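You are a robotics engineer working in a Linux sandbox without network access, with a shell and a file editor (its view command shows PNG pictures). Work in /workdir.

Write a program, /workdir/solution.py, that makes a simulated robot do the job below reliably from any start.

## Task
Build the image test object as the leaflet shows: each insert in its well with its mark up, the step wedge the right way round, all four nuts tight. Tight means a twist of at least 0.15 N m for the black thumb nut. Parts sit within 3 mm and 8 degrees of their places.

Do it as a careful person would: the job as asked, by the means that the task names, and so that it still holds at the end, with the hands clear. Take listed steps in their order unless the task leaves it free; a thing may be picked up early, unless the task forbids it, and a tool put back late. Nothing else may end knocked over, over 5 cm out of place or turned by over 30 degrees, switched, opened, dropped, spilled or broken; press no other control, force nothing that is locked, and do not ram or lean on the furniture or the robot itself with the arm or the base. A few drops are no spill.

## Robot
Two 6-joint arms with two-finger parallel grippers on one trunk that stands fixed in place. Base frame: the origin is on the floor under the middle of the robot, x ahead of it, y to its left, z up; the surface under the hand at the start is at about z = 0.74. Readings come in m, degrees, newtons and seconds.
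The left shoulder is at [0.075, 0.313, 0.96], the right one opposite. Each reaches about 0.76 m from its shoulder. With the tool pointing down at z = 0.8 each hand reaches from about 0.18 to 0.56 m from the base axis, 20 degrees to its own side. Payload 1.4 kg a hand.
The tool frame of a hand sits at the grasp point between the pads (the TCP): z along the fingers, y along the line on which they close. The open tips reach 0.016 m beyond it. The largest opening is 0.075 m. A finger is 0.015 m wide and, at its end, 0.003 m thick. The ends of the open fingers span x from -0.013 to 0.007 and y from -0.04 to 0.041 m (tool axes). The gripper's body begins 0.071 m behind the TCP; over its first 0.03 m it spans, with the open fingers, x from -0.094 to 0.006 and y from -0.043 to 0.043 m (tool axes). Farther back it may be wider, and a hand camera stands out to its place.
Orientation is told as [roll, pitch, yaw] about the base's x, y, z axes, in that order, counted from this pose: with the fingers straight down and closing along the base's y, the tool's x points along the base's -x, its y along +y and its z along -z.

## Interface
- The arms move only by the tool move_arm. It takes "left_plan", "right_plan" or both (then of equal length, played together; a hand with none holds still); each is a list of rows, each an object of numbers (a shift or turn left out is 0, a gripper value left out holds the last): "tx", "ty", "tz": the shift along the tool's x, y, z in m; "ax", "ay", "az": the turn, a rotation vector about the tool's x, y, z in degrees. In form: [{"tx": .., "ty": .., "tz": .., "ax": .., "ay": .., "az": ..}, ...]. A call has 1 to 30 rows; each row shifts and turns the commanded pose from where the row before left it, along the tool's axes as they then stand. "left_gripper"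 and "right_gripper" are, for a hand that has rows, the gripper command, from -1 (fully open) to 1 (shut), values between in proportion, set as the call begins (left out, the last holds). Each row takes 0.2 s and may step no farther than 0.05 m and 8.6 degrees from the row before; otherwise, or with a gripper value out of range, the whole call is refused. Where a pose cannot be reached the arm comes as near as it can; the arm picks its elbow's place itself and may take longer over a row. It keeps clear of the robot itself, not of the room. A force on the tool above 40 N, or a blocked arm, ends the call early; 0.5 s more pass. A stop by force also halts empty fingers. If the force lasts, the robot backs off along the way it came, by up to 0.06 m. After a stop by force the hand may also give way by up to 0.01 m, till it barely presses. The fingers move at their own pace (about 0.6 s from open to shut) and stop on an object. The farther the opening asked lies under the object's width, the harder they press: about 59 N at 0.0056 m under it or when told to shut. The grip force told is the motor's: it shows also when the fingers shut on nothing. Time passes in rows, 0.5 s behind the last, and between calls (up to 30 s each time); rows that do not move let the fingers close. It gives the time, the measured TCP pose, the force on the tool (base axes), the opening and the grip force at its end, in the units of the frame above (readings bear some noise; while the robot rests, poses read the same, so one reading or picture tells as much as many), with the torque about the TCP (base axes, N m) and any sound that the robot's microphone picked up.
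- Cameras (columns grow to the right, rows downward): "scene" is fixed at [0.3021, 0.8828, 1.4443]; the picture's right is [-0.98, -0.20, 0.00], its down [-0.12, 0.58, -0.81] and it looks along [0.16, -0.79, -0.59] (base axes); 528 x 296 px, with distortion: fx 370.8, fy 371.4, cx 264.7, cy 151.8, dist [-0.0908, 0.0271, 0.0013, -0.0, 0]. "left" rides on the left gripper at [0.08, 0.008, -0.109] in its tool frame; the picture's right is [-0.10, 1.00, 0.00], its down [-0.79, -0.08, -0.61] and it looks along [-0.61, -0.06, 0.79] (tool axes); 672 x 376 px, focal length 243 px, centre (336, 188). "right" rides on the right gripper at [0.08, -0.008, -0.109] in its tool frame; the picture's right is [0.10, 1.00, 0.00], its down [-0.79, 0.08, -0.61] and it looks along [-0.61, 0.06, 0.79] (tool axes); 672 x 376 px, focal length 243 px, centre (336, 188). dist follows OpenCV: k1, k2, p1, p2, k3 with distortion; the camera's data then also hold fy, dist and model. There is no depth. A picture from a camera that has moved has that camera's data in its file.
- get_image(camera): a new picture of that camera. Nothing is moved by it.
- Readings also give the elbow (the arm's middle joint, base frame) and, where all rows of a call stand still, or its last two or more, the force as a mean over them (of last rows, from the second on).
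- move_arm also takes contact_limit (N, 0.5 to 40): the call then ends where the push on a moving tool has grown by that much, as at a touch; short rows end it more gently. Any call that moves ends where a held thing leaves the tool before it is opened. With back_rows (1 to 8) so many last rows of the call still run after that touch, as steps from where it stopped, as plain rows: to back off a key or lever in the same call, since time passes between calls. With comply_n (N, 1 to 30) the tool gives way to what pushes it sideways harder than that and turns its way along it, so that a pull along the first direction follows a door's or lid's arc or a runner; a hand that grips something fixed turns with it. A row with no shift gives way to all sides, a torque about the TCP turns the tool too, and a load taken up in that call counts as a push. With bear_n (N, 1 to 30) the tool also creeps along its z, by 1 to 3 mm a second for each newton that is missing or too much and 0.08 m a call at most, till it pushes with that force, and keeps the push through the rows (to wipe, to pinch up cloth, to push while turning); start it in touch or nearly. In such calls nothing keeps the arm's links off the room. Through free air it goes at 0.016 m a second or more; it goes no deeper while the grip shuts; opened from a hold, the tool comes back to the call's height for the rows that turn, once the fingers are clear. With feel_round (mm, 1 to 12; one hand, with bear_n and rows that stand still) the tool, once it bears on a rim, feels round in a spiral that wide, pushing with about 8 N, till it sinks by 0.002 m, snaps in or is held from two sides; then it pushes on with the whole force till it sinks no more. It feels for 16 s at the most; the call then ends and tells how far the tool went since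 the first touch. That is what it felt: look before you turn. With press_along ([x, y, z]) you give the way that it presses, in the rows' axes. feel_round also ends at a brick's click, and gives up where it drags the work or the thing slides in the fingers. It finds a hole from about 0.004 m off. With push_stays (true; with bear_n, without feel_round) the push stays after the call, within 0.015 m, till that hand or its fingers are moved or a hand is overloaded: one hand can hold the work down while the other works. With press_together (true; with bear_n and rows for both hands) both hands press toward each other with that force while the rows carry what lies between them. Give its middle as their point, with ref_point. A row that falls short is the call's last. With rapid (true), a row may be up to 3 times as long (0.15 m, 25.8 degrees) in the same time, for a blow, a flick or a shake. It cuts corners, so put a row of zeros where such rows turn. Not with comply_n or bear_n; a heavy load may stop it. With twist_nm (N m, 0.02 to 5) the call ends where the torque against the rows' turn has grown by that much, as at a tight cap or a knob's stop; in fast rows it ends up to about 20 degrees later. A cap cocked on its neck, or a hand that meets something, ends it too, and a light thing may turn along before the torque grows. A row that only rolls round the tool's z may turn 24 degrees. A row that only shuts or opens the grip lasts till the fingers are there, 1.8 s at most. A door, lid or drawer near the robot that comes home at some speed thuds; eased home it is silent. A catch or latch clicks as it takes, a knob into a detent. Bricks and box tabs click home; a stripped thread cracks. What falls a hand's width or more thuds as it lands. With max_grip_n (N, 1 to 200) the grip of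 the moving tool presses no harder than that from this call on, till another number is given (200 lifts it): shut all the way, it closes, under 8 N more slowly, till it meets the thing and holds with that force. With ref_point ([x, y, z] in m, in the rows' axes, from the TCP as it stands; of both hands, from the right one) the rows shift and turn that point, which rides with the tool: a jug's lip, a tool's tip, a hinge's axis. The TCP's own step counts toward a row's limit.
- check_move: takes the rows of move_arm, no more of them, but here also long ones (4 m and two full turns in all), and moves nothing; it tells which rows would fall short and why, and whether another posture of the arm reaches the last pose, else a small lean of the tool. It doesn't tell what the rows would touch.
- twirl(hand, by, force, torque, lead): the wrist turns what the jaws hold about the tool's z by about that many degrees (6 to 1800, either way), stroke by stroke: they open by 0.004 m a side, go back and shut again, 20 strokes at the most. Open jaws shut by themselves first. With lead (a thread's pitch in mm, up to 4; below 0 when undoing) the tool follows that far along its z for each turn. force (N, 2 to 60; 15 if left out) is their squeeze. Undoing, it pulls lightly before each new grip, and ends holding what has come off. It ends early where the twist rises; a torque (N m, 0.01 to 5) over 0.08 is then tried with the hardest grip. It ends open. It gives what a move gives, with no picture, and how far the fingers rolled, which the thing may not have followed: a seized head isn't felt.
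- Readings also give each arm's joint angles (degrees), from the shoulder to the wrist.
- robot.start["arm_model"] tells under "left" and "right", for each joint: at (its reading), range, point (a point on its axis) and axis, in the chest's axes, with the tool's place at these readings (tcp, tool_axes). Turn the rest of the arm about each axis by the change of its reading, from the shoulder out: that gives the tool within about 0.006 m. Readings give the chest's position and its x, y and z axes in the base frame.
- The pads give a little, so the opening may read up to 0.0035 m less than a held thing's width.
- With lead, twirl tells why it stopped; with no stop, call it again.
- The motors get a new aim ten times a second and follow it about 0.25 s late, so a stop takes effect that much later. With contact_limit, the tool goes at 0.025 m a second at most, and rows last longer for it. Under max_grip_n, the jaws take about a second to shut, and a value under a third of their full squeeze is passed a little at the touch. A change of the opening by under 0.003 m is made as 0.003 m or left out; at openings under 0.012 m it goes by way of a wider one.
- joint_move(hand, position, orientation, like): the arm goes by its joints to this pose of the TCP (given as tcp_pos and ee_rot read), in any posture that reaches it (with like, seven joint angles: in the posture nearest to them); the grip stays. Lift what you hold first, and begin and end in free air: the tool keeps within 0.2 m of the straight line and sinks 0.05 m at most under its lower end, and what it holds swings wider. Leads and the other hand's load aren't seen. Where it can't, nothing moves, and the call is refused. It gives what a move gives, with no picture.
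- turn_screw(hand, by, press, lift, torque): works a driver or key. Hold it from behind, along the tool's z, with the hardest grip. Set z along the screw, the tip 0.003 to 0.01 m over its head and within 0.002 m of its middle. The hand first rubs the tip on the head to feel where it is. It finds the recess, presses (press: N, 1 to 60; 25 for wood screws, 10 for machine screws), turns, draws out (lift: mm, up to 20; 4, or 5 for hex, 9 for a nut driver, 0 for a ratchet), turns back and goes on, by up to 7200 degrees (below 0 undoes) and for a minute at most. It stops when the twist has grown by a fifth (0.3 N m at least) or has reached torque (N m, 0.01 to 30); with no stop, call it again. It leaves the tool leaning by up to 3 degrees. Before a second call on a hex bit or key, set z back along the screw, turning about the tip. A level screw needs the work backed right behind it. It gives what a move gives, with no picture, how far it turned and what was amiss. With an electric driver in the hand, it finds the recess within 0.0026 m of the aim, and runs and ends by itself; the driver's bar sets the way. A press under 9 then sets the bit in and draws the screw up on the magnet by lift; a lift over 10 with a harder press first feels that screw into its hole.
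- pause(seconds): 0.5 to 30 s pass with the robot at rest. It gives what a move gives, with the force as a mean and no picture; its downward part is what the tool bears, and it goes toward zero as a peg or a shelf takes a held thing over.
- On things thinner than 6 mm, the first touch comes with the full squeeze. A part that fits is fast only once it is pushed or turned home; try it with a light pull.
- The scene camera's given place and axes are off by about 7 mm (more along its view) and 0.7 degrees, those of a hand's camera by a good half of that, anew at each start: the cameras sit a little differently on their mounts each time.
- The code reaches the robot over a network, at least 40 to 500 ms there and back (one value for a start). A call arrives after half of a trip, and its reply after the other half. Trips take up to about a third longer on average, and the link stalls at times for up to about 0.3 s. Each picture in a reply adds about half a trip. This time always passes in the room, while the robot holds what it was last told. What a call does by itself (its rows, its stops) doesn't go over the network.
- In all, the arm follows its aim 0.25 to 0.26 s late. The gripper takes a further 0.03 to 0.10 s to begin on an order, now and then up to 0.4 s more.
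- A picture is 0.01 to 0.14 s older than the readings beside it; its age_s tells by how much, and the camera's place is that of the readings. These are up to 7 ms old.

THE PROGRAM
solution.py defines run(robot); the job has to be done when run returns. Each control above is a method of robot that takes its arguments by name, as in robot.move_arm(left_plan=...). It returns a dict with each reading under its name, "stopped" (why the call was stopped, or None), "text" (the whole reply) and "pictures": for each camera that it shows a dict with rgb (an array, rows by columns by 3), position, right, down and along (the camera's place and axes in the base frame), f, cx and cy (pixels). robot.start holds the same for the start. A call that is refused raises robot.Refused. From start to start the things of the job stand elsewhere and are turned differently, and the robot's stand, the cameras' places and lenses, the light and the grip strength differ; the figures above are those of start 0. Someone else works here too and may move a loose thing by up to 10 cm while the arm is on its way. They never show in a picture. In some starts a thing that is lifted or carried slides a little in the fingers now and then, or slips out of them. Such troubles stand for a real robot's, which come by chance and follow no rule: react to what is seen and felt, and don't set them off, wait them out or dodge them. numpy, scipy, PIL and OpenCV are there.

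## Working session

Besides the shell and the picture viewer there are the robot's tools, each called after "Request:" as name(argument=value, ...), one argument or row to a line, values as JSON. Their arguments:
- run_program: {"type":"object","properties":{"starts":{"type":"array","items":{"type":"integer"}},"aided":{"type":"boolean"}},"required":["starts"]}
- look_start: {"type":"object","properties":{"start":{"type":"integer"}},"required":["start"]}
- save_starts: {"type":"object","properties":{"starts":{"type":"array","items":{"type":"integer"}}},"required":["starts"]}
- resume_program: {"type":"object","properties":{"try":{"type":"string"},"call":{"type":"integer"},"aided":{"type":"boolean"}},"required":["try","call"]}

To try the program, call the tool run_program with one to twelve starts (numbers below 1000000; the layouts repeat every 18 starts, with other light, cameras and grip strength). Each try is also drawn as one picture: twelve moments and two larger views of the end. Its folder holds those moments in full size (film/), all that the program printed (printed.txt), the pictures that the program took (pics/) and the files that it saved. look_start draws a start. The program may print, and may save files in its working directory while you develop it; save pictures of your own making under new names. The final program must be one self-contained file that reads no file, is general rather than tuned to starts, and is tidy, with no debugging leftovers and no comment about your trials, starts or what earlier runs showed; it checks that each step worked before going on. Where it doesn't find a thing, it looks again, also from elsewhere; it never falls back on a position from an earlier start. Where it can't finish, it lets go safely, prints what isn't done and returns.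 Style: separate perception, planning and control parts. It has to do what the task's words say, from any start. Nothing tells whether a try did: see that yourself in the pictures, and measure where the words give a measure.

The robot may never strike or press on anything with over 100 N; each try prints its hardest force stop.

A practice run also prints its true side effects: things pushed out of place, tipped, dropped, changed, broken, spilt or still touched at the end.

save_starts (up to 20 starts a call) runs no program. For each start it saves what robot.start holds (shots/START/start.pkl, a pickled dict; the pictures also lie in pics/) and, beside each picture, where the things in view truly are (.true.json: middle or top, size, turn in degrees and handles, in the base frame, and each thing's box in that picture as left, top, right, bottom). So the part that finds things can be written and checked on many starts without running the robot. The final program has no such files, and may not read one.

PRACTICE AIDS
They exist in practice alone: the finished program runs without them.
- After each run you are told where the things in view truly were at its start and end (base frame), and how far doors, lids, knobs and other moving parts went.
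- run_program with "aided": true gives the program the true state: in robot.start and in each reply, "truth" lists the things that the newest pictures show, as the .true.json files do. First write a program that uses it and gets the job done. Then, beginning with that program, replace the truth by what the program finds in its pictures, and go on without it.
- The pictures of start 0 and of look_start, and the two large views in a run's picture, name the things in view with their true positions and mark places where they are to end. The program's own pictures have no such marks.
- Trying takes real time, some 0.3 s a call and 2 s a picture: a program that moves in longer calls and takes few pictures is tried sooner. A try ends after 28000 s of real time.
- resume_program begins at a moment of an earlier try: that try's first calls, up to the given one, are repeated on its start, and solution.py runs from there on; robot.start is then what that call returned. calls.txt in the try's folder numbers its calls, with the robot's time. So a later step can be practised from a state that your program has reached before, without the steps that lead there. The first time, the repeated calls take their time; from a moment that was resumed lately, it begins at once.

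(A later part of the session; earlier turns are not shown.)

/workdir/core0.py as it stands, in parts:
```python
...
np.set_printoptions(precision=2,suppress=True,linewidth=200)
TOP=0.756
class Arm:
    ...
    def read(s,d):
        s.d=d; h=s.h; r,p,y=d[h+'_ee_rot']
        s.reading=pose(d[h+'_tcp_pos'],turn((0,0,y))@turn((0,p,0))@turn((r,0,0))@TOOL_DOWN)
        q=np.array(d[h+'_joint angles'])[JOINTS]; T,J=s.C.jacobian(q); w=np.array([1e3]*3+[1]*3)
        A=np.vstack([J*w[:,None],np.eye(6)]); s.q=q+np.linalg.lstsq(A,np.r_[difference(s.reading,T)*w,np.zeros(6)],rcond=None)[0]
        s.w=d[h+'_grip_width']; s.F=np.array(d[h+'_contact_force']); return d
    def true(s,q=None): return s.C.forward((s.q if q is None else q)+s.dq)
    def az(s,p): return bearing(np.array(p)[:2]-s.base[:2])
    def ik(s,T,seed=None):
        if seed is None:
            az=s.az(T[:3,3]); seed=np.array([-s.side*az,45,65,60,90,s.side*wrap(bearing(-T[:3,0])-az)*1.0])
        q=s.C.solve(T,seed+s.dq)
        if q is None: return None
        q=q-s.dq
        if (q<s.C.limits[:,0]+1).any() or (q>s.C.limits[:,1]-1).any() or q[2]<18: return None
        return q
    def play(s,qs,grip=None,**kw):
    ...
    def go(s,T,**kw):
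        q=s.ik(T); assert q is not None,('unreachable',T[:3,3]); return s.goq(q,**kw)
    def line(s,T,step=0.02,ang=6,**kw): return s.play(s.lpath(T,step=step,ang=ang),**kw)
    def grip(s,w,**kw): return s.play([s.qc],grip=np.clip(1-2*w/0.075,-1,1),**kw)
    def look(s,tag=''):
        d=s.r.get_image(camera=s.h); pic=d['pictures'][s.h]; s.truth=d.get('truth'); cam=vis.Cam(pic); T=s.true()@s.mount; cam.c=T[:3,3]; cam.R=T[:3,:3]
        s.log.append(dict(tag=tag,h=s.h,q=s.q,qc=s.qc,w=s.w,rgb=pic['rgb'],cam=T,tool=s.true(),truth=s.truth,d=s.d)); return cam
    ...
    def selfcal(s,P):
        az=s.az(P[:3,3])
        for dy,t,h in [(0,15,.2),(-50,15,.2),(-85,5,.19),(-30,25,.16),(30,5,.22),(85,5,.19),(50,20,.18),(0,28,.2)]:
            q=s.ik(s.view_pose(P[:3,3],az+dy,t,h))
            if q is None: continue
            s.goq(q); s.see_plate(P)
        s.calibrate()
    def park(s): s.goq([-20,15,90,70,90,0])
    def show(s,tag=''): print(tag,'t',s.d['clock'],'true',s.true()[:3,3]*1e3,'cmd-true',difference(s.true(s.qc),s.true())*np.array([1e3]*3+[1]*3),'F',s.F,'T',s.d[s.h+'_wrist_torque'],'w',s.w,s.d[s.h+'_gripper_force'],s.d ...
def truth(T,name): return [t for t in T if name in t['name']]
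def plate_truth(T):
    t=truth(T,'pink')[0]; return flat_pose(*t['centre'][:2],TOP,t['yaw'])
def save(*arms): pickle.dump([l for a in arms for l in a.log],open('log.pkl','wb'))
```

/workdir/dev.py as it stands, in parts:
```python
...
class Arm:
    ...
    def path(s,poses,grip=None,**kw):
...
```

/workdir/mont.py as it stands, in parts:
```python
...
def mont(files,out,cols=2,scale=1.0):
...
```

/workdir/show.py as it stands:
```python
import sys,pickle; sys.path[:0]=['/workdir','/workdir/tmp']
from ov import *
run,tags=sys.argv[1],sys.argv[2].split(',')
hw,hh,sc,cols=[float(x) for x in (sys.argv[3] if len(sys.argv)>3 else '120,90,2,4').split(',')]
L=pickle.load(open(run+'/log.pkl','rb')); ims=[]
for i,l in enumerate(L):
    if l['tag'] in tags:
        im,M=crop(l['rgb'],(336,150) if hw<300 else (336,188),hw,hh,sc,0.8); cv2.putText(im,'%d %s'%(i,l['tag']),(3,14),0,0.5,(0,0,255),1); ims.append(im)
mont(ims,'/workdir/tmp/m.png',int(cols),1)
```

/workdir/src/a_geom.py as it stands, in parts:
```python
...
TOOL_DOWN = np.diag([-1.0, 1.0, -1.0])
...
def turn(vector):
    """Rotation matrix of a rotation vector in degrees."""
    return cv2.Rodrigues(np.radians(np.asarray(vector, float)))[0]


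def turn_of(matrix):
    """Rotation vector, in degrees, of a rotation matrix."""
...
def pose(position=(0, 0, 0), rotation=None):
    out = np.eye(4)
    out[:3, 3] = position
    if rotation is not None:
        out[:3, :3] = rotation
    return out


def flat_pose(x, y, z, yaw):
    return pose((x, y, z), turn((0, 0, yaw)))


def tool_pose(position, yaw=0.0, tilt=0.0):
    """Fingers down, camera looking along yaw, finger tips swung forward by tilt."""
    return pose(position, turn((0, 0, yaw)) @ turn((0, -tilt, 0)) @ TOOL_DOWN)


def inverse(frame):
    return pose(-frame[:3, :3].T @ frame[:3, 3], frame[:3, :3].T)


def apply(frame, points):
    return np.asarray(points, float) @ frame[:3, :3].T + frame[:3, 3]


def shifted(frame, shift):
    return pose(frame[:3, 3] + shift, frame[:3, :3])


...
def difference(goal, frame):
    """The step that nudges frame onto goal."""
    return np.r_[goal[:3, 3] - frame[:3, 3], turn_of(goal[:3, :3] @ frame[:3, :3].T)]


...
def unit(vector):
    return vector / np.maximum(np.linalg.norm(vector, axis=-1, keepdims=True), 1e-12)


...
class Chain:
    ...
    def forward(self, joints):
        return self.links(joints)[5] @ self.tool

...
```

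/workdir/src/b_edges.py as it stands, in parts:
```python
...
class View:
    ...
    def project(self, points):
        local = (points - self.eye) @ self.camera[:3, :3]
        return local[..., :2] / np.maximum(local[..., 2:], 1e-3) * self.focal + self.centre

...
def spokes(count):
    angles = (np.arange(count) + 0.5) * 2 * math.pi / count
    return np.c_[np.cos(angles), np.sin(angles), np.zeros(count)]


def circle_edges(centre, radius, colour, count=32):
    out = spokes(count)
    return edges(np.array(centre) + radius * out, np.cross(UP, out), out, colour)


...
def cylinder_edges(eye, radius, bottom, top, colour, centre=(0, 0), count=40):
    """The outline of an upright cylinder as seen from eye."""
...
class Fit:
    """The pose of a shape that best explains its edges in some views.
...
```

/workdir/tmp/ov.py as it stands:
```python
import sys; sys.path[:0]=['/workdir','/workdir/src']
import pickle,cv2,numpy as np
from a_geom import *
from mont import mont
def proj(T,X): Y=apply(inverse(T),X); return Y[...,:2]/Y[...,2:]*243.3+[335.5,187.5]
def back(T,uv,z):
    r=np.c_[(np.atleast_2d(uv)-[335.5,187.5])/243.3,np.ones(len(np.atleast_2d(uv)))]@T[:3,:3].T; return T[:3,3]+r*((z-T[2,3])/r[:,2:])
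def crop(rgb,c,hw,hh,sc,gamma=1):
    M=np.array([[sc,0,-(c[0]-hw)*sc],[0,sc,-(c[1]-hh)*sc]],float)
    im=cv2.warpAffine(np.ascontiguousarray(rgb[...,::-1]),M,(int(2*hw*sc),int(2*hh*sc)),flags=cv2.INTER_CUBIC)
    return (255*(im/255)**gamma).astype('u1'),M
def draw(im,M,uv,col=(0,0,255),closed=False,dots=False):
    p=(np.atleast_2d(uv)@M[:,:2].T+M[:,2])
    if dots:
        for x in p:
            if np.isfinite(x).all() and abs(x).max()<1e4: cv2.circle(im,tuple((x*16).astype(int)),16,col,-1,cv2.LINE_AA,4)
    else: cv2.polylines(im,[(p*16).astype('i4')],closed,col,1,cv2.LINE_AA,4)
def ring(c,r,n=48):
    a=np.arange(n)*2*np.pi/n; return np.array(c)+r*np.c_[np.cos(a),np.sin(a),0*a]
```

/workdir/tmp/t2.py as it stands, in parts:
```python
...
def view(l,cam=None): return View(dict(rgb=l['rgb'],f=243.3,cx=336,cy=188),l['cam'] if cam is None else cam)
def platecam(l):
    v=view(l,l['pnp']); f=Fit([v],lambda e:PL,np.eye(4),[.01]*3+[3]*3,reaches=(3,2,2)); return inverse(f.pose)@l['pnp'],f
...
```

View /workdir/tmp/m.png

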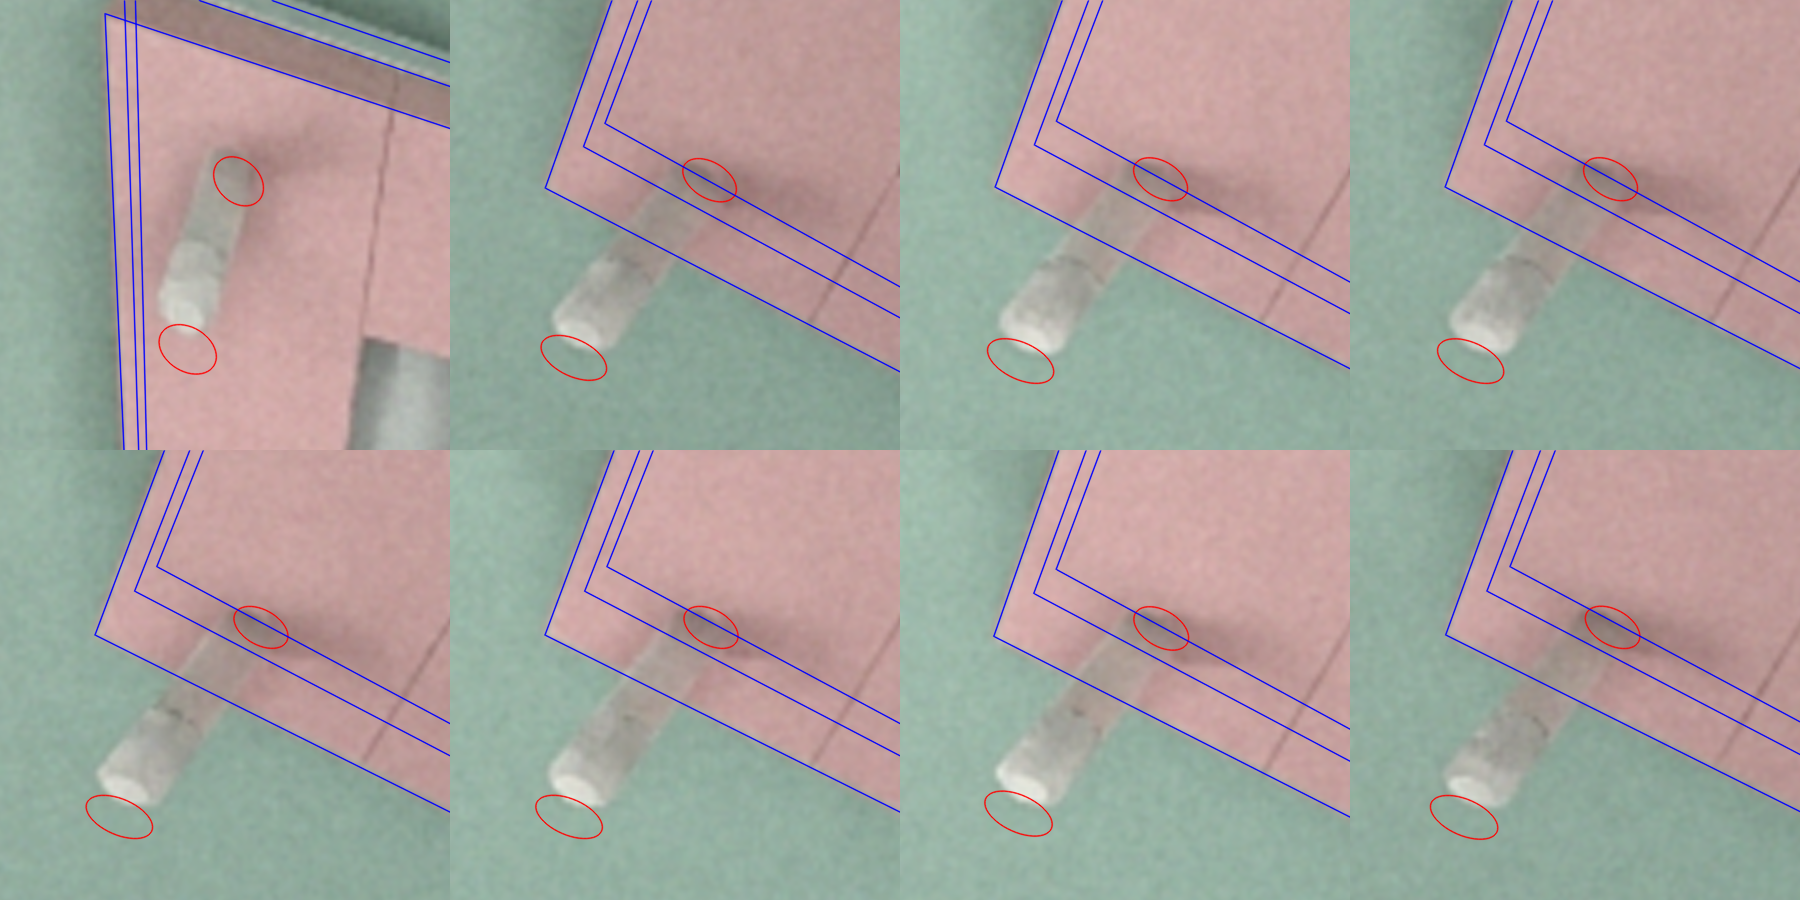

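```bash
cd /workdir && cat > tmp/t3.py <<'EOF'
from t2 import *
L=[l for r in ('006','007','008') for l in pickle.load(open('runs/%s_start3/log.pkl'%r,'rb')) if 'pnp' in l]
V=[]
for l in L:
    T,f=platecam(l)
    if f.support>150: V.append(view(l,T))
print(len(V))
for sx in (1,-1):
  for sy in (1,-1):
    g=flat_pose(.086*sx,.0535*sy,0.031,0)
    vs=[v for v in V if 20<v.project(g[:3,3])[0]<650 and 5<v.project(g[:3,3])[1]<150]
    f=Fit(vs,lambda e:cylinder_edges(e,.003,-.028,-.0004,(0,0,0),count=16),g,[.003]*3+[.01]*3,reaches=(3,2,2,1.5))
    print(sx,sy,len(vs),f.pose[:3,3]*1e3,f.deviation[:3]*1e3,round(f.quality,2),np.median(f.misses))
# well floor edge, side bottom
for name,shape in (('well',lambda e:np.vstack([circle_edges((-.016+.038*i,.038*j,0),.0115,(2,-2,0),24)[(spokes(24)@unit((e-(-.016+.038*i,.038*j,0))*(1,1,0)))<-0.7] for i in(-1,0,1) for j in(-1,0,1)])*np.r_[np.ones(6),-np.ones(3),np.ones(3)]),):
    f=Fit(V,shape,flat_pose(0,0,-.010,0),[1e-5,1e-5,.003]+[.01]*3,reaches=(4,3,2,1.5)); print(name,f.pose[:3,3]*1e3,f.quality)
ims=[]
for v in V[::3]:
    for c in ([.1,0,0],[-.1,0,0],[0,.0675,0],[0,-.0675,0]):
        c=np.array(c); n=unit(c); uv=v.project(c)
        if (v.eye-c)@n>0.06 and 40<uv[0]<630 and 30<uv[1]<150 and len(ims)<8:
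            rgb=(255*v.image**(1/2.6)).astype('u1'); im,M=crop(rgb,v.project(c-[0,0,.01]),30,30,7,0.8); t=np.cross(UP,n)*.01
            for z in (0,-.010,-.020): draw(im,M,v.project(np.array([c+t,c-t])+[0,0,z]),(255,0,0))
            ims.append(im)
mont(ims,'tmp/m.png',4,1)
EOF
PYTHONPATH=tmp python3 tmp/t3.py
```

```text
Traceback (most recent call last):
  File "/workdir/tmp/t3.py", line 1, in <module>
    from t2 import *
  File "/workdir/tmp/t2.py", line 2, in <module>
    from ov import *
  File "/workdir/tmp/ov.py", line 2, in <module>
    import pickle,cv2,numpy as np
ModuleNotFoundError: No module named 'cv2'
```

View /workdir/tmp/m.png

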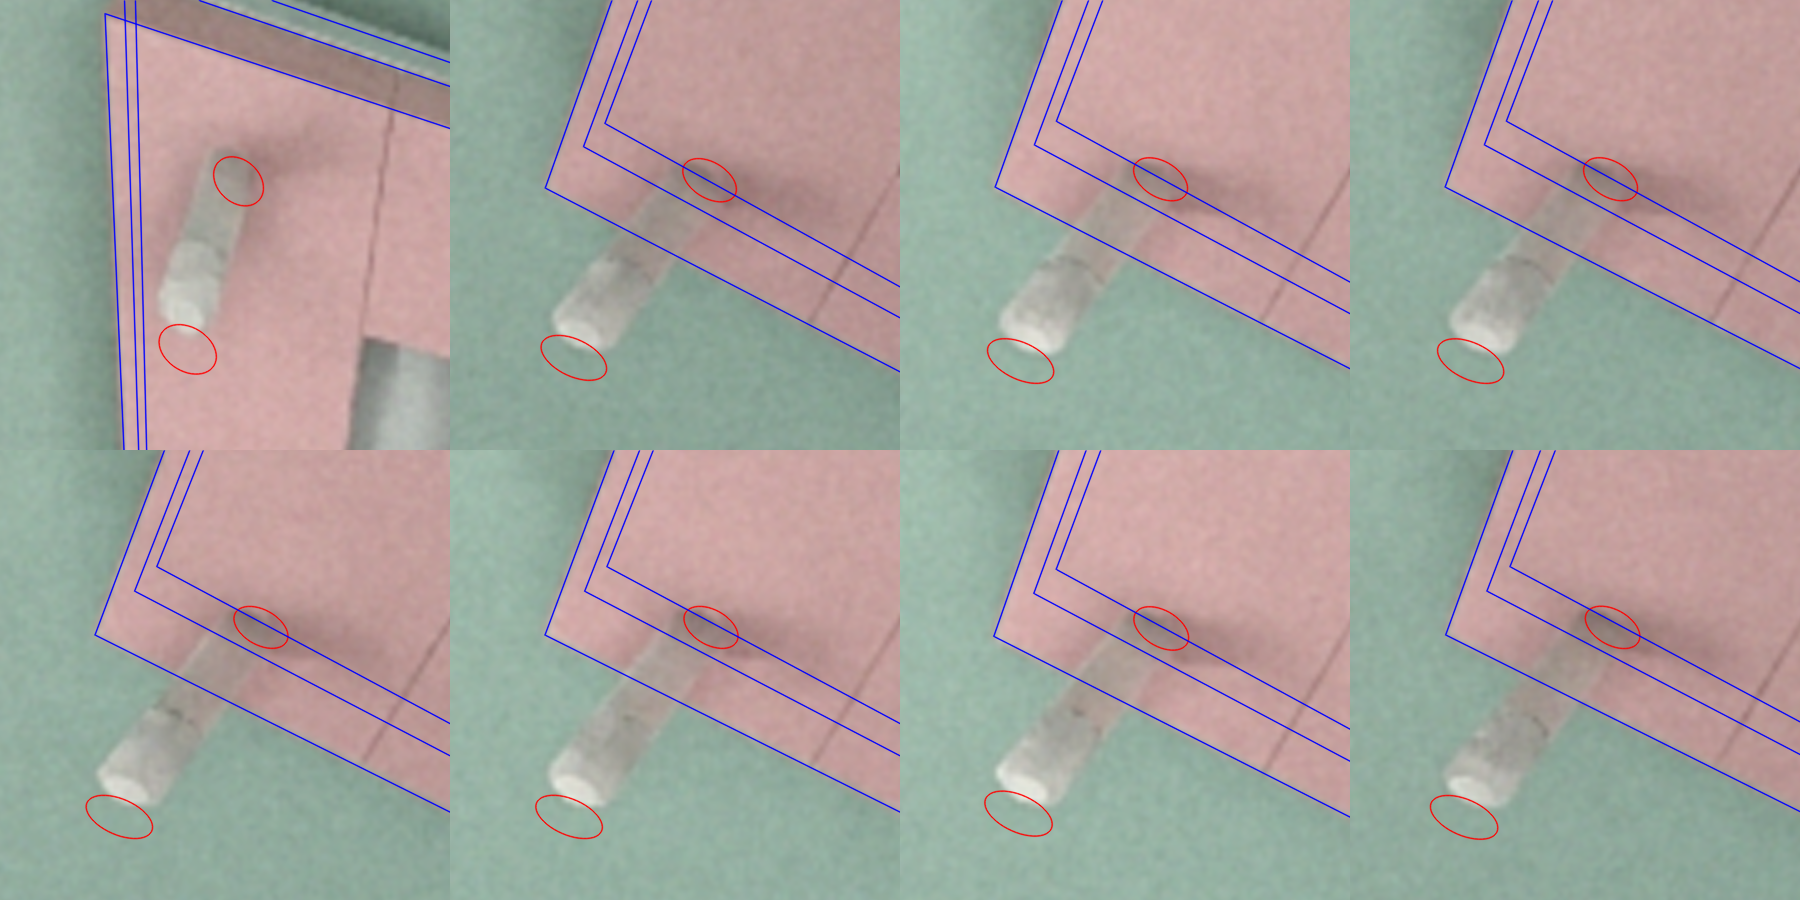

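```bash
cd /workdir && python3 tmp/t3.py
```

```text
69
1 1 29 [86.07 54.06 29.97] [0.01 0.03 0.05] 0.58 0.043910552349205205
1 -1 32 [ 86.07 -54.01  29.31] [0.02 0.02 0.06] 0.62 0.06667664175159817
-1 1 12 [-86.09  54.02  29.57] [0.03 0.03 0.09] 0.69 -0.0163266276733029
-1 -1 12 [-86.08 -54.03  29.58] [0.04 0.04 0.1 ] 0.61 -0.011318035501465058
well [ -0.     0.01 -11.28] 0.5578966469140936
```

View /workdir/tmp/m.png

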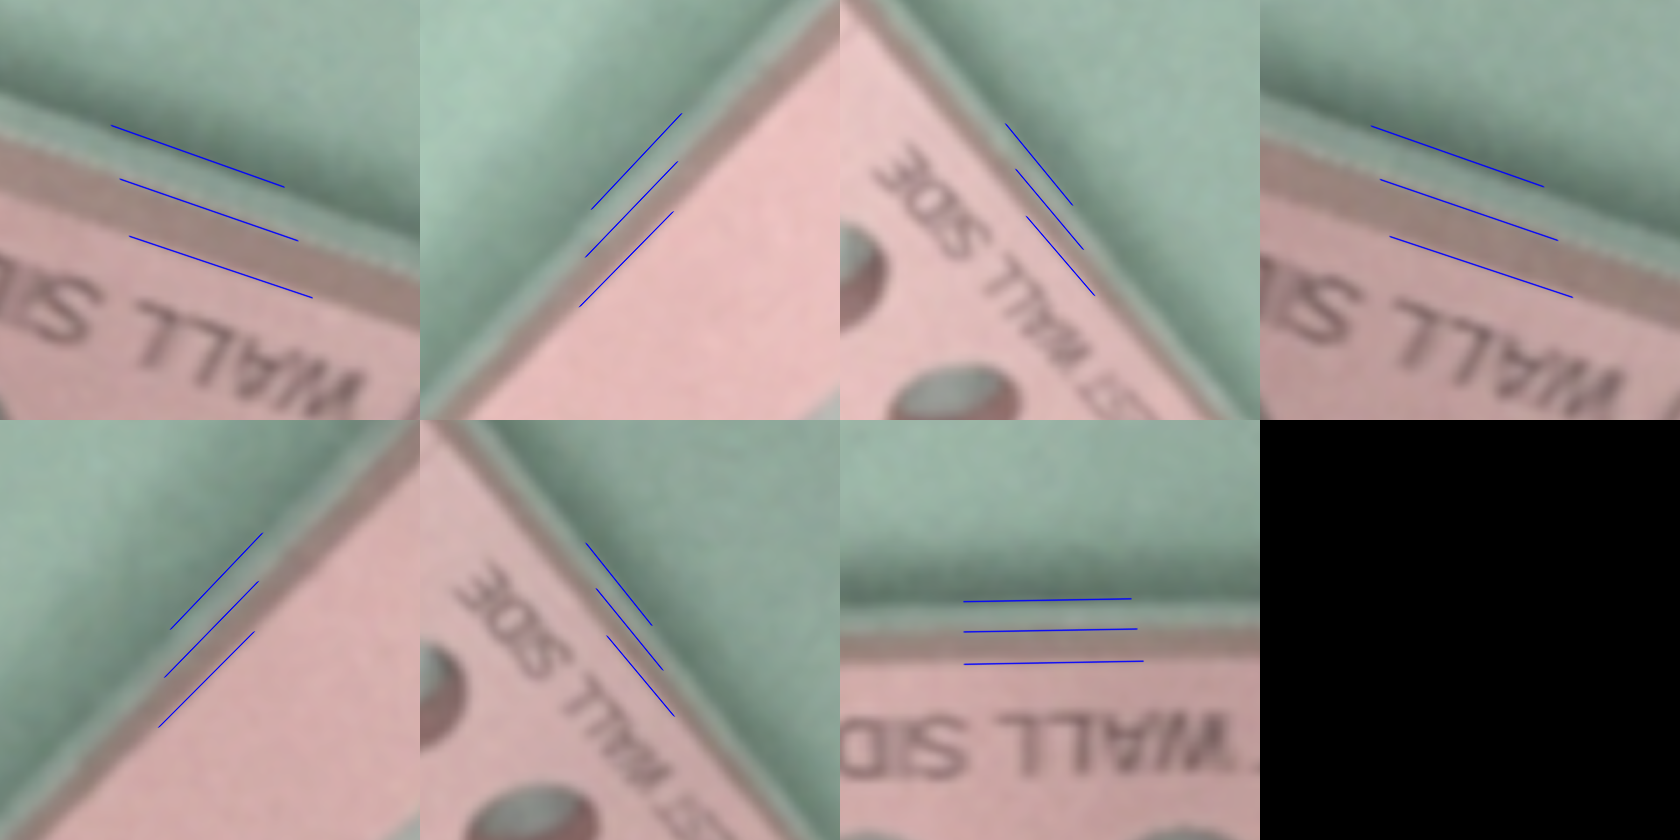

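```bash
cd /workdir && sed -i 's/^TOP=0.756/TOP=0.760/' core0.py && sed -i 's/z=0.756/z=0.760/' tmp/fit1.py
cat >> core0.py <<'EOF'
BAND=np.array([0.6,1.0,0.8,0.7,0.7,0.6])
def dither(A,T):
    q=A.ik(T,A.qc); A.play([q+BAND*1.3*(1-i/20)*(-1)**(i//2) for i in range(21)])
def near(A,name,p):
    c=[t for t in truth(A.truth,name)]
    if not c: return None
    t=min(c,key=lambda t:np.linalg.norm(np.array(t['centre'])[:2]-np.array(p)[:2])); return t['centre'],t['yaw'],t['tilt']
def resync(A): A.cmd=A.reading.copy(); A.qc=A.q.copy()
EOF
cat > solution.py <<'EOF'
import sys; sys.path.insert(0,'/workdir')
from core0 import *
def run(robot):
    L,R=Arm(robot,'left'),Arm(robot,'right')
    try:
        R.park(); P0=plate_truth(robot.start['truth']); L.selfcal(P0); P=L.plate
        off=P[:3,3]-P0[:3,3]
        p=np.array([0.545,0.224,0.768])+off+[0,0.004,0]
        T=tool_pose(p,L.az(p),15)
        L.go(shifted(T,[0,0,.06]),grip=1-2*.045/.075); L.look('pre')
        L.line(shifted(T,[0,0,.025])); L.look('pre'); L.line(T,step=0.005); L.look('at'); L.show('at')
        L.grip(0,max_grip_n=30); L.show('shut'); L.look('held'); tc=np.array(near(L,'yellow',p)[0]); print(tc)
        G=inverse(L.true())@flat_pose(*(tc+off)[:2],0.744,L.az(p))
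        G[1,3]=0
        L.line(shifted(T,[0,0,.06]))
        w=apply(P,[-0.016,0,0]); W=flat_pose(*w,L.az(w)); Gi=inverse(G)
        def rel(): D=inverse(W)@L.true()@G; return np.r_[D[:3,3]*1e3,turn_of(D[:3,:3])[:2]]
        def at(x,y,z,rx=0,ry=0): return W@pose(np.array([x,y,z])*1e-3,turn((rx,ry,0)))@Gi
        L.go(at(0,0,50))
        for x,y in [(0,0),(2,0),(-2,0),(4,0),(-4,0),(0,2),(0,-2),(1,1),(-1,-1),(3,1),(-3,-1),(1,-1),(-1,1)]:
            L.line(at(x,y,20),step=.008); dither(L,at(x,y,6)); a=rel()
            L.line(at(x,y,-20),step=.002); b=rel(); L.look('down'); print((x,y),'hover',a,'down',b,L.F,near(L,'yellow',w))
            L.line(at(x,y,25),step=.005)
        for x,y in [(3,0),(-3,0),(0,3),(2,-3)]:
            L.line(at(x,y,20),step=.008); dither(L,at(x,y,6)); a=rel()
            L.line(at(x,y,-6),step=.002); b=rel(); t0=L.d['clock']
            L.play([L.qc]*2,bear_n=6,feel_round=5,press_along=[float(v) for v in L.true()[:3,:3].T@[0,0,-1]]); print('feel',(x,y),a,b,rel(),L.F,L.d['clock']-t0,L.d['text'][:300].split('\n')[0:2])
            L.look('feel'); resync(L); L.line(at(x,y,25),step=.005)
    finally: save(L,R)
EOF
```

```text
(no output)
```

Request:
run_program(
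  starts=[3],
  aided=true,
)

```text
start 3: the program ran to its end; ended at 293 s after 114 calls; force stops 0; side effects: ip speck is still touched; picture: runs/009_start3/film.png
truly, at the start (base frame, m): pink insert plate middle [0.456, -0.005, 0.766], turned 179.0 degrees; blue fibre insert middle [0.545, 0.29, 0.758], turned -90.0 degrees; yellow speck insert middle [0.649, 0.356, 0.758], turned -90.0 degrees; green mass insert middle [0.597, 0.224, 0.758], turned -90.0 degrees; green mass insert middle [0.649, 0.29, 0.758], turned -90.0 degrees; blue fibre insert middle [0.597, 0.356, 0.758], turned -90.0 degrees; yellow speck insert middle [0.545, 0.224, 0.758], turned -90.0 degrees; yellow speck insert middle [0.597, 0.29, 0.758], turned -90.0 degrees; green mass insert middle [0.545, 0.356, 0.758], turned -90.0 degrees; blue fibre insert middle [0.649, 0.224, 0.758], turned -90.0 degrees; step wedge middle [0.441, 0.254, 0.758], turned 0.0 degrees; clear cover plate middle [0.545, -0.176, 0.753], turned 0.0 degrees; red contrast plug middle [0.253, -0.242, 0.751], turned 144.0 degrees; white spacer middle [0.493, 0.356, 0.753], turned -90.0 degrees; white spacer middle [0.493, 0.29, 0.753], turned -90.0 degrees; white spacer middle [0.493, 0.224, 0.753], turned -90.0 degrees
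truly, at the end (base frame, m): pink insert plate middle [0.455, -0.005, 0.766], turned 179.0 degrees; blue fibre insert middle [0.545, 0.29, 0.758], turned -90.0 degrees; yellow speck insert middle [0.467, 0.008, 0.776], turned -116.0 degrees; step wedge middle [0.441, 0.254, 0.758], turned 0.0 degrees; clear cover plate middle [0.545, -0.176, 0.753], turned 0.0 degrees; red contrast plug middle [0.253, -0.242, 0.751], turned 144.0 degrees; white spacer middle [0.493, 0.224, 0.753], turned -90.0 degrees; white spacer middle [0.441, 0.356, 0.753], turned -90.0 degrees; black thumb nut middle [0.649, -0.284, 0.751], turned -90.0 degrees; black thumb nut middle [0.597, -0.284, 0.751], turned -90.0 degrees; black thumb nut middle [0.545, -0.284, 0.751], turned -90.0 degrees; black thumb nut middle [0.474, -0.295, 0.751], turned 95.0 degrees; cover tray middle [0.545, -0.21, 0.746], turned -90.0 degrees; pink patient top middle [0.557, -0.453, 0.784], its own corners (two of the hem, then the upper outer ends) [[0.566, -0.547, 0.744], [0.538, -0.443, 0.742], [0.686, -0.534, 0.752], [0.498, -0.522, 0.741]], the middle of its top edge [0.59, -0.343, 0.744], 12% lying open; insert tray middle [0.545, 0.29, 0.746], turned -90.0 degrees; test object leaflet middle [0.82, -0.059, 0.873], turned -88.0 degrees
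.005, 0.765], -116.0, 2)
(2, 0) hover [ 0.19  0.68  3.49 -0.19  0.52] down [ 3.81  0.29 -8.6  -0.2  -0.41] [-1.3  0.9  2.7] ([0.472, -0.005, 0.765], -116.0, 1)
(-2, 0) hover [-2.79  0.6   6.03 -0.03  0.22] down [ 2.05  0.37 -8.64 -0.04 -0.62] [-0.5  1.4  2.7] ([0.471, -0.004, 0.765], -116.0, 2)
(4, 0) hover [ 3.99 -0.45  7.28 -0.03  0.33] down [ 9.09  0.41  0.87 -0.04 -0.67] [ 0.9 -1.7  6.3] ([0.476, -0.009, 0.775], -116.0, 2)
(-4, 0) hover [-3.47  0.38  5.56 -0.08  0.35] down [ 1.48  0.88 -8.91 -0.18 -0.91] [-2.9  2.9  2.3] ([0.471, -0.004, 0.765], -116.0, 4)
(0, 2) hover [ 0.4   3.93  7.27 -0.08  0.45] down [ 4.98  4.47  0.08 -0.05 -0.55] [-1.5  0.5  4.7] ([0.476, -0.003, 0.775], -116.0, 3)
(0, -2) hover [-0.44 -0.86  4.76 -0.09  0.74] down [ 6.85 -0.82  0.5  -0.1  -0.87] [ 4.1 -2.5  5. ] ([0.474, -0.007, 0.775], -116.0, 3)
(1, 1) hover [ 2.48  3.6   8.57 -0.04  0.35] down [ 7.1   3.63  0.34 -0.04 -0.7 ] [-1.9  2.4  4. ] ([0.477, -0.004, 0.775], -116.0, 3)
(-1, -1) hover [ 0.82 -0.14  9.38 -0.05  0.43] down [ 5.84  0.64  0.06 -0.09 -0.64] [-1.4  1.4  6. ] ([0.474, -0.006, 0.775], -116.0, 3)
(3, 1) hover [ 7.62  3.25 14.08  0.01 -0.03] down [10.12  3.63  0.56 -0.01 -0.68] [-0.7  0.5  4.7] ([0.48, -0.006, 0.775], -116.0, 3)
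(-3, -1) hover [ 1.54  1.76 12.86 -0.11 -0.02] down [ 5.26  1.    0.02 -0.11 -0.77] [ 1.1 -1.4  5.8] ([0.474, -0.006, 0.775], -116.0, 3)
(1, -1) hover [ 5.18  1.79 11.44 -0.1   0.22] down [ 9.04  1.38  0.37 -0.06 -0.59] [ 1.2 -0.9  4.9] ([0.477, -0.008, 0.775], -116.0, 3)
(-1, 1) hover [ 1.99  4.77 10.2  -0.03  0.51] down [ 7.53  5.17  0.36 -0.02 -0.65] [-2.6  2.5  2.4] ([0.479, -0.004, 0.775], -116.0, 3)
feel (3, 0) [ 9.3   2.67 13.07 -0.13 -0.1 ] [11.49  3.17  9.54 -0.13 -0.69] [14.46  4.32 -0.26 -0.94 -3.2 ] [-5.4  2.9  7.1] 18.200000000000017 ['clock: 211.9', 'left_tcp_pos: [0.4856, -0.0169, 0.7911]']
feel (-3, 0) [-0.92  8.45 -0.34  1.02  0.19] [-1.19  8.63 -1.13  1.02  0.25] [-1.01  9.07 -0.53  1.12 -2.45] [-0.3 -1.4  9. ] 16.799999999999983 ['clock: 238.1', 'left_tcp_pos: [0.4758, -0.0051, 0.7905]']
feel (0, 3) [-13.82   4.96  -0.7   -0.13   2.63] [-13.31   4.82  -1.41  -0.12   2.55] [-12.72   5.26  -0.58   0.26  -0.8 ] [ 1.5 -1.9  7.8] 16.799999999999983 ['clock: 264.4', 'left_tcp_pos: [0.4651, -0.0014, 0.7902]']
feel (2, -3) [-18.87  -0.76  -0.66  -0.26   4.  ] [-18.16  -0.51  -1.49  -0.26   3.89] [-18.41   1.72  -1.24  -1.52   3.05] [-4.7  1.6  8.1] 16.80000000000001 ['clock: 290.8', 'left_tcp_pos: [0.4605, -0.0012, 0.7888]']
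```

```bash
cd /workdir && head -8 runs/009_start3/printed.txt | cut -c1-220; sed -n 28,36p runs/009_start3/calls.txt | cut -c1-400; tail -12 runs/009_start3/calls.txt | cut -c1-300; python3 -c "
import pickle
L=pickle.load(open('runs/009_start3/log.pkl','rb'))
for l in L[-6:-2]: print(l['tag'],l['d']['text'],'\n')
print(L[-1]['d'].keys())
"
```

```text
left cal [-0.   -0.29  0.53  2.39  2.24  0.41  0.38 -0.61 -2.9   0.22  0.16 -0.05] rms [0.45 0.52 0.67 0.54 0.53 1.39] plate [448.98   0.22 760.  ] 178.88
at t 29.8 true [540.35 232.76 775.01] cmd-true [-2.37  0.45 -7.01 -0.07  0.66 -0.01] F [3.4 0.1 1. ] T [0.07, 0.05, 0.02] w 0.045 0.0 None
shut t 32.0 true [539.83 232.56 773.3 ] cmd-true [-1.85  0.66 -5.3   0.07  0.67  0.02] F [ 2.1 -0.2  2.3] T [0.06, 0.06, 0.02] w 0.0207 26.7 None
[0.55 0.23 0.76]
(0, 0) hover [-0.11 -0.95  6.3  -0.02  0.06] down [ 3.09 -0.03 -8.47 -0.   -0.81] [ 0.3 -0.1  2.4] ([0.471, -0.005, 0.765], -116.0, 2)
(2, 0) hover [ 0.19  0.68  3.49 -0.19  0.52] down [ 3.81  0.29 -8.6  -0.2  -0.41] [-1.3  0.9  2.7] ([0.472, -0.005, 0.765], -116.0, 1)
(-2, 0) hover [-2.79  0.6   6.03 -0.03  0.22] down [ 2.05  0.37 -8.64 -0.04 -0.62] [-0.5  1.4  2.7] ([0.471, -0.004, 0.765], -116.0, 2)
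(4, 0) hover [ 3.99 -0.45  7.28 -0.03  0.33] down [ 9.09  0.41  0.87 -0.04 -0.67] [ 0.9 -1.7  6.3] ([0.476, -0.009, 0.775], -116.0, 2)
28 45.3 s move_arm
29 45.4 s get_image
30 48.0 s move_arm
31 48.8 s move_arm
32 53.6 s move_arm
33 56.8 s move_arm
34 56.9 s get_image
35 59.4 s move_arm
36 60.2 s move_arm
103 241.0 s move_arm
104 245.8 s move_arm
105 247.6 s move_arm
106 264.4 s move_arm
107 264.5 s get_image
108 266.4 s move_arm
109 267.4 s move_arm
110 272.2 s move_arm
111 274.0 s move_arm
112 290.8 s move_arm
113 291.0 s get_image
114 293.0 s move_arm
down clock: 172.1
left_tcp_pos: [0.4802, -0.0173, 0.7911]
left_ee_rot: [-2.1, -18.9, -37.1]
left_contact_force: [1.2, -0.9, 4.9]
left_wrist_torque: [0.09, 0.09, 0.05]
left_grip_width: 0.0207
left_gripper_force: 26.2
left_joint angles: [36.4, 59.0, 0.0, 59.4, 42.8, 87.6, -0.7]
left_elbow: [0.258, 0.154, 1.0959]
right_tcp_pos: [0.3581, -0.4085, 0.9693]
right_ee_rot: [-0.6, -5.6, -20.3]
right_contact_force: [0.0, -0.5, 0.6]
right_wrist_torque: [0.0, 0.0, -0.05]
right_grip_width: 0.075
right_gripper_force: 0.0
right_joint angles: [-19.7, 14.4, 0.0, 90.1, 70.0, 90.7, 0.5]
right_elbow: [0.14, -0.3291, 1.2161]
left joints allow a turn about the tool's z of: [120.0, -120.0]
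chest position: [-0.0001, -0.0, 0.9599]
chest axes: [[1.0, 0.0, 0.0001], [0.0, 1.0, 0.0], [-0.0001, 0.0, 1.0]] 

down clock: 183.5
left_tcp_pos: [0.4813, -0.0133, 0.7911]
left_ee_rot: [-2.1, -19.0, -37.0]
left_contact_force: [-2.6, 2.5, 2.4]
left_wrist_torque: [0.06, 0.05, 0.01]
left_grip_width: 0.0207
left_gripper_force: 26.6
left_joint angles: [36.0, 58.5, 0.0, 60.3, 42.2, 87.6, -1.0]
left_elbow: [0.258, 0.1561, 1.0979]
right_tcp_pos: [0.3581, -0.4085, 0.9693]
right_ee_rot: [-0.6, -5.6, -20.3]
right_contact_force: [1.0, 0.0, 1.0]
right_wrist_torque: [-0.01, 0.0, 0.0]
right_grip_width: 0.075
right_gripper_force: 0.0
right_joint angles: [-19.7, 14.4, 0.0, 90.1, 70.0, 90.7, 0.5]
right_elbow: [0.14, -0.3291, 1.2161]
left joints allow a turn about the tool's z of: [120.0, -120.0]
chest position: [-0.0, -0.0, 0.9599]
chest axes: [[1.0, 0.0, 0.0001], [0.0, 1.0, 0.0], [-0.0001, 0.0, 1.0]] 

feel clock: 211.9
left_tcp_pos: [0.4856, -0.0169, 0.7911]
left_ee_rot: [-3.0, -21.6, -37.1]
left_contact_force: [-5.4, 2.9, 7.1]
left_mean force: [-1.18, 0.61, 7.31]
left_wrist_torque: [0.09, 0.08, 0.02]
left_grip_width: 0.0207
left_gripper_force: 26.7
left_joint angles: [35.7, 57.2, 0.0, 63.2, 38.1, 86.5, -1.3]
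left_elbow: [0.2571, 0.1592, 1.1029]
right_tcp_pos: [0.3581, -0.4085, 0.9693]
right_ee_rot: [-0.6, -5.6, -20.3]
right_contact_force: [0.1, 0.4, 0.4]
right_mean force: [0.43, 0.17, 1.0]
right_wrist_torque: [-0.02, 0.09, -0.03]
right_grip_width: 0.075
right_gripper_force: 0.0
right_joint angles: [-19.7, 14.4, 0.0, 90.1, 70.0, 90.7, 0.5]
right_elbow: [0.14, -0.3291, 1.2161]
left joints allow a turn about the tool's z of: [120.0, -120.0]
the left tool went since the first touch: [0.0007, 0.0002, 0.0005]
chest position: [-0.0001, -0.0, 0.9599]
chest axes: [[1.0, 0.0, 0.0001], [0.0, 1.0, 0.0], [-0.0001, 0.0, 1.0]] 

feel clock: 238.1
left_tcp_pos: [0.4758, -0.0051, 0.7905]
left_ee_rot: [-0.9, -20.8, -37.0]
left_contact_force: [-0.3, -1.4, 9.0]
left_mean force: [-0.31, 0.11, 8.16]
left_wrist_torque: [0.05, 0.08, 0.07]
left_grip_width: 0.0207
left_gripper_force: 26.8
left_joint angles: [35.9, 54.1, 0.0, 69.1, 36.0, 88.8, -1.0]
left_elbow: [0.2491, 0.1629, 1.115]
right_tcp_pos: [0.3581, -0.4085, 0.9693]
right_ee_rot: [-0.6, -5.6, -20.3]
right_contact_force: [0.6, 0.6, 0.7]
right_mean force: [0.41, 0.18, 0.91]
right_wrist_torque: [-0.03, 0.03, -0.04]
right_grip_width: 0.075
right_gripper_force: 0.1
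right_joint angles: [-19.7, 14.4, 0.0, 90.1, 70.0, 90.7, 0.5]
right_elbow: [0.14, -0.3291, 1.2161]
left joints allow a turn about the tool's z of: [120.0, -120.0]
the left tool went since the first touch: [-0.0008, 0.0004, 0.0005]
chest position: [-0.0001, -0.0, 0.9599]
chest axes: [[1.0, 0.0, 0.0001], [0.0, 1.0, 0.0], [-0.0001, 0.0, 1.0]] 

dict_keys(['stopped', 'text', 'clock', 'left_tcp_pos', 'left_ee_rot', 'left_contact_force', 'left_mean force', 'left_wrist_torque', 'left_grip_width', 'left_gripper_force', 'left_joint angles', 'left_elbow', 'right_tcp_pos', 'right_ee_rot', 'right_contact_force', 'right_mean force', 'right_wrist_torque', 'right_grip_width', 'right_gripper_force', 'right_joint angles', 'right_elbow', "left joints allow a turn about the tool's z of", 'the left tool went since the first touch', 'chest position', 'chest axes', 'truth', 'pictures'])
```

```bash
cd /workdir && cat > solution.py <<'EOF'
import sys; sys.path.insert(0,'/workdir')
from core0 import *
def run(robot):
    L,R=Arm(robot,'left'),Arm(robot,'right')
    try:
        T=tool_pose((0.38,0.1,0.85),L.az((0.38,0.1)),10)
        L.go(T); 
        def err(tag): dither(L,T); print(tag,'cmd-true',difference(L.true(L.qc),L.true())*np.array([1e3]*3+[1]*3),L.d['clock'])
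        err('start'); err('again')
        for k in range(8): L.read(robot.move_arm(left_plan=[dict(tx=0.00004,az=0.004*3)]*30))
        print('tiny rows',difference(L.true(),T)*np.array([1e3]*3+[1]*3))
        L.read(robot.move_arm(left_plan=[dict(tx=-0.0096,az=-0.96*3)])); err('after tiny')
        for k in range(6): L.line(shifted(T,[0,0,-.026]),step=.002); L.line(T,step=.005)
        err('after cycles')
        for k in range(5): dither(L,T)
        err('after dithers')
        r=L.C.forward(L.ik(T)); from scipy.spatial.transform import Rotation as Rot
        e=Rot.from_matrix(r[:3,:3]@TOOL_DOWN).as_euler('xyz',degrees=True); t0=L.d['clock']
        L.read(robot.joint_move(hand='left',position=list(map(float,r[:3,3])),orientation=list(map(float,e)))); print('joint_move',L.d['clock']-t0,L.d['text'][-300:]); L.cmd=r; L.qc=L.ik(T)
        L.show('jm'); err('after jm')
        print(robot.check_move(left_plan=[dict(tx=-0.5)])['text'][:600])
        S=[]
        for d in ([0,0,-1],[0,0,1],[0,1,0],[0,-1,0]):
            for k in range(22):
                L.play([L.ik(shifted(L.true(L.qc),np.array(d)*.001),L.qc)]); S.append((L.qc,L.q))
        pickle.dump(S,open('steps.pkl','wb'))
    finally: save(L,R)
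EOF
```

```text
(no output)
```

Request:
run_program(
  starts=[3],
  aided=true,
)

```text
start 3: the program ran to its end; ended at 214 s after 123 calls; force stops 0; side effects: none; picture: runs/010_start3/film.png
truly, at the start (base frame, m): pink insert plate middle [0.456, -0.005, 0.766], turned 179.0 degrees; blue fibre insert middle [0.545, 0.29, 0.758], turned -90.0 degrees; yellow speck insert middle [0.649, 0.356, 0.758], turned -90.0 degrees; green mass insert middle [0.597, 0.224, 0.758], turned -90.0 degrees; green mass insert middle [0.649, 0.29, 0.758], turned -90.0 degrees; blue fibre insert middle [0.597, 0.356, 0.758], turned -90.0 degrees; yellow speck insert middle [0.545, 0.224, 0.758], turned -90.0 degrees; yellow speck insert middle [0.597, 0.29, 0.758], turned -90.0 degrees; green mass insert middle [0.545, 0.356, 0.758], turned -90.0 degrees; blue fibre insert middle [0.649, 0.224, 0.758], turned -90.0 degrees; step wedge middle [0.441, 0.254, 0.758], turned 0.0 degrees; clear cover plate middle [0.545, -0.176, 0.753], turned 0.0 degrees; red contrast plug middle [0.253, -0.242, 0.751], turned 144.0 degrees; white spacer middle [0.493, 0.356, 0.753], turned -90.0 degrees; white spacer middle [0.493, 0.29, 0.753], turned -90.0 degrees; white spacer middle [0.493, 0.224, 0.753], turned -90.0 degrees
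truly, at the end (base frame, m): pink insert plate middle [0.456, -0.005, 0.766], turned 179.0 degrees; yellow speck insert middle [0.649, 0.356, 0.758], turned -90.0 degrees; green mass insert middle [0.597, 0.224, 0.758], turned -90.0 degrees; green mass insert middle [0.649, 0.29, 0.758], turned -90.0 degrees; blue fibre insert middle [0.597, 0.356, 0.758], turned -90.0 degrees; yellow speck insert middle [0.545, 0.224, 0.758], turned -90.0 degrees; yellow speck insert middle [0.597, 0.29, 0.758], turned -90.0 degrees; green mass insert middle [0.545, 0.356, 0.758], turned -90.0 degrees; blue fibre insert middle [0.649, 0.224, 0.758], turned -90.0 degrees; step wedge middle [0.441, 0.254, 0.758], turned 0.0 degrees; clear cover plate middle [0.545, -0.176, 0.753], turned 0.0 degrees; red contrast plug middle [0.253, -0.242, 0.751], turned 144.0 degrees; white spacer middle [0.493, 0.356, 0.753], turned -90.0 degrees; white spacer middle [0.493, 0.29, 0.753], turned -90.0 degrees; white spacer middle [0.441, 0.356, 0.753], turned -90.0 degrees; black thumb nut middle [0.649, -0.284, 0.751], turned -90.0 degrees
start cmd-true [-0.41  0.82 -0.2   0.02  0.07  0.14] 8.6
again cmd-true [ 1.1  -0.61  0.11 -0.2  -0.18 -0.1 ] 13.4
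tiny rows [-0.12  0.31  0.1   0.41 -0.12 -2.1 ]
after tiny cmd-true [-6.4   6.1  -0.81 -0.14 -0.41 -0.39] 72.0
after cycles cmd-true [-12.    10.3   -2.61   0.21   0.3   -0.4 ] 107.0
after dithers cmd-true [-9.1  10.6  -0.28 -0.34  0.01 -0.57] 135.9
joint_move 0.799999999999983 .5, -1.2]
right_wrist_torque: [-0.01, 0.03, -0.01]
right_grip_width: 0.075
right_gripper_force: 0.1
right_joint angles: [42.1, 13.1, 0.0, 84.8, 82.1, 89.5, 42.0]
right_elbow: [0.1191, -0.2469, 1.217]
chest position: [-0.0, -0.0, 0.9599]
chest axes: [[1.0, 0.0, 0.0], [0.0, 1.0, 0.0], [0.0, 0.0, 1.0]]
jm t 136.7 true [379.6   99.5  846.41] cmd-true [ 0.4   0.5   3.59 -0.56 -0.38 -0.15] F [ 3.2 -3.3 -1.2] T [0.02, 0.01, 0.04] w 0.075 0.1 None
after jm cmd-true [ 0.41 -0.4  -0.39 -0.11  0.   -0.06] 141.6
left hand would fall short: row 1 (row 1: the arm can't take that pose from this posture; short by 0.366 m and 0.0 degrees; no clear posture reaches the last pose from here)
```

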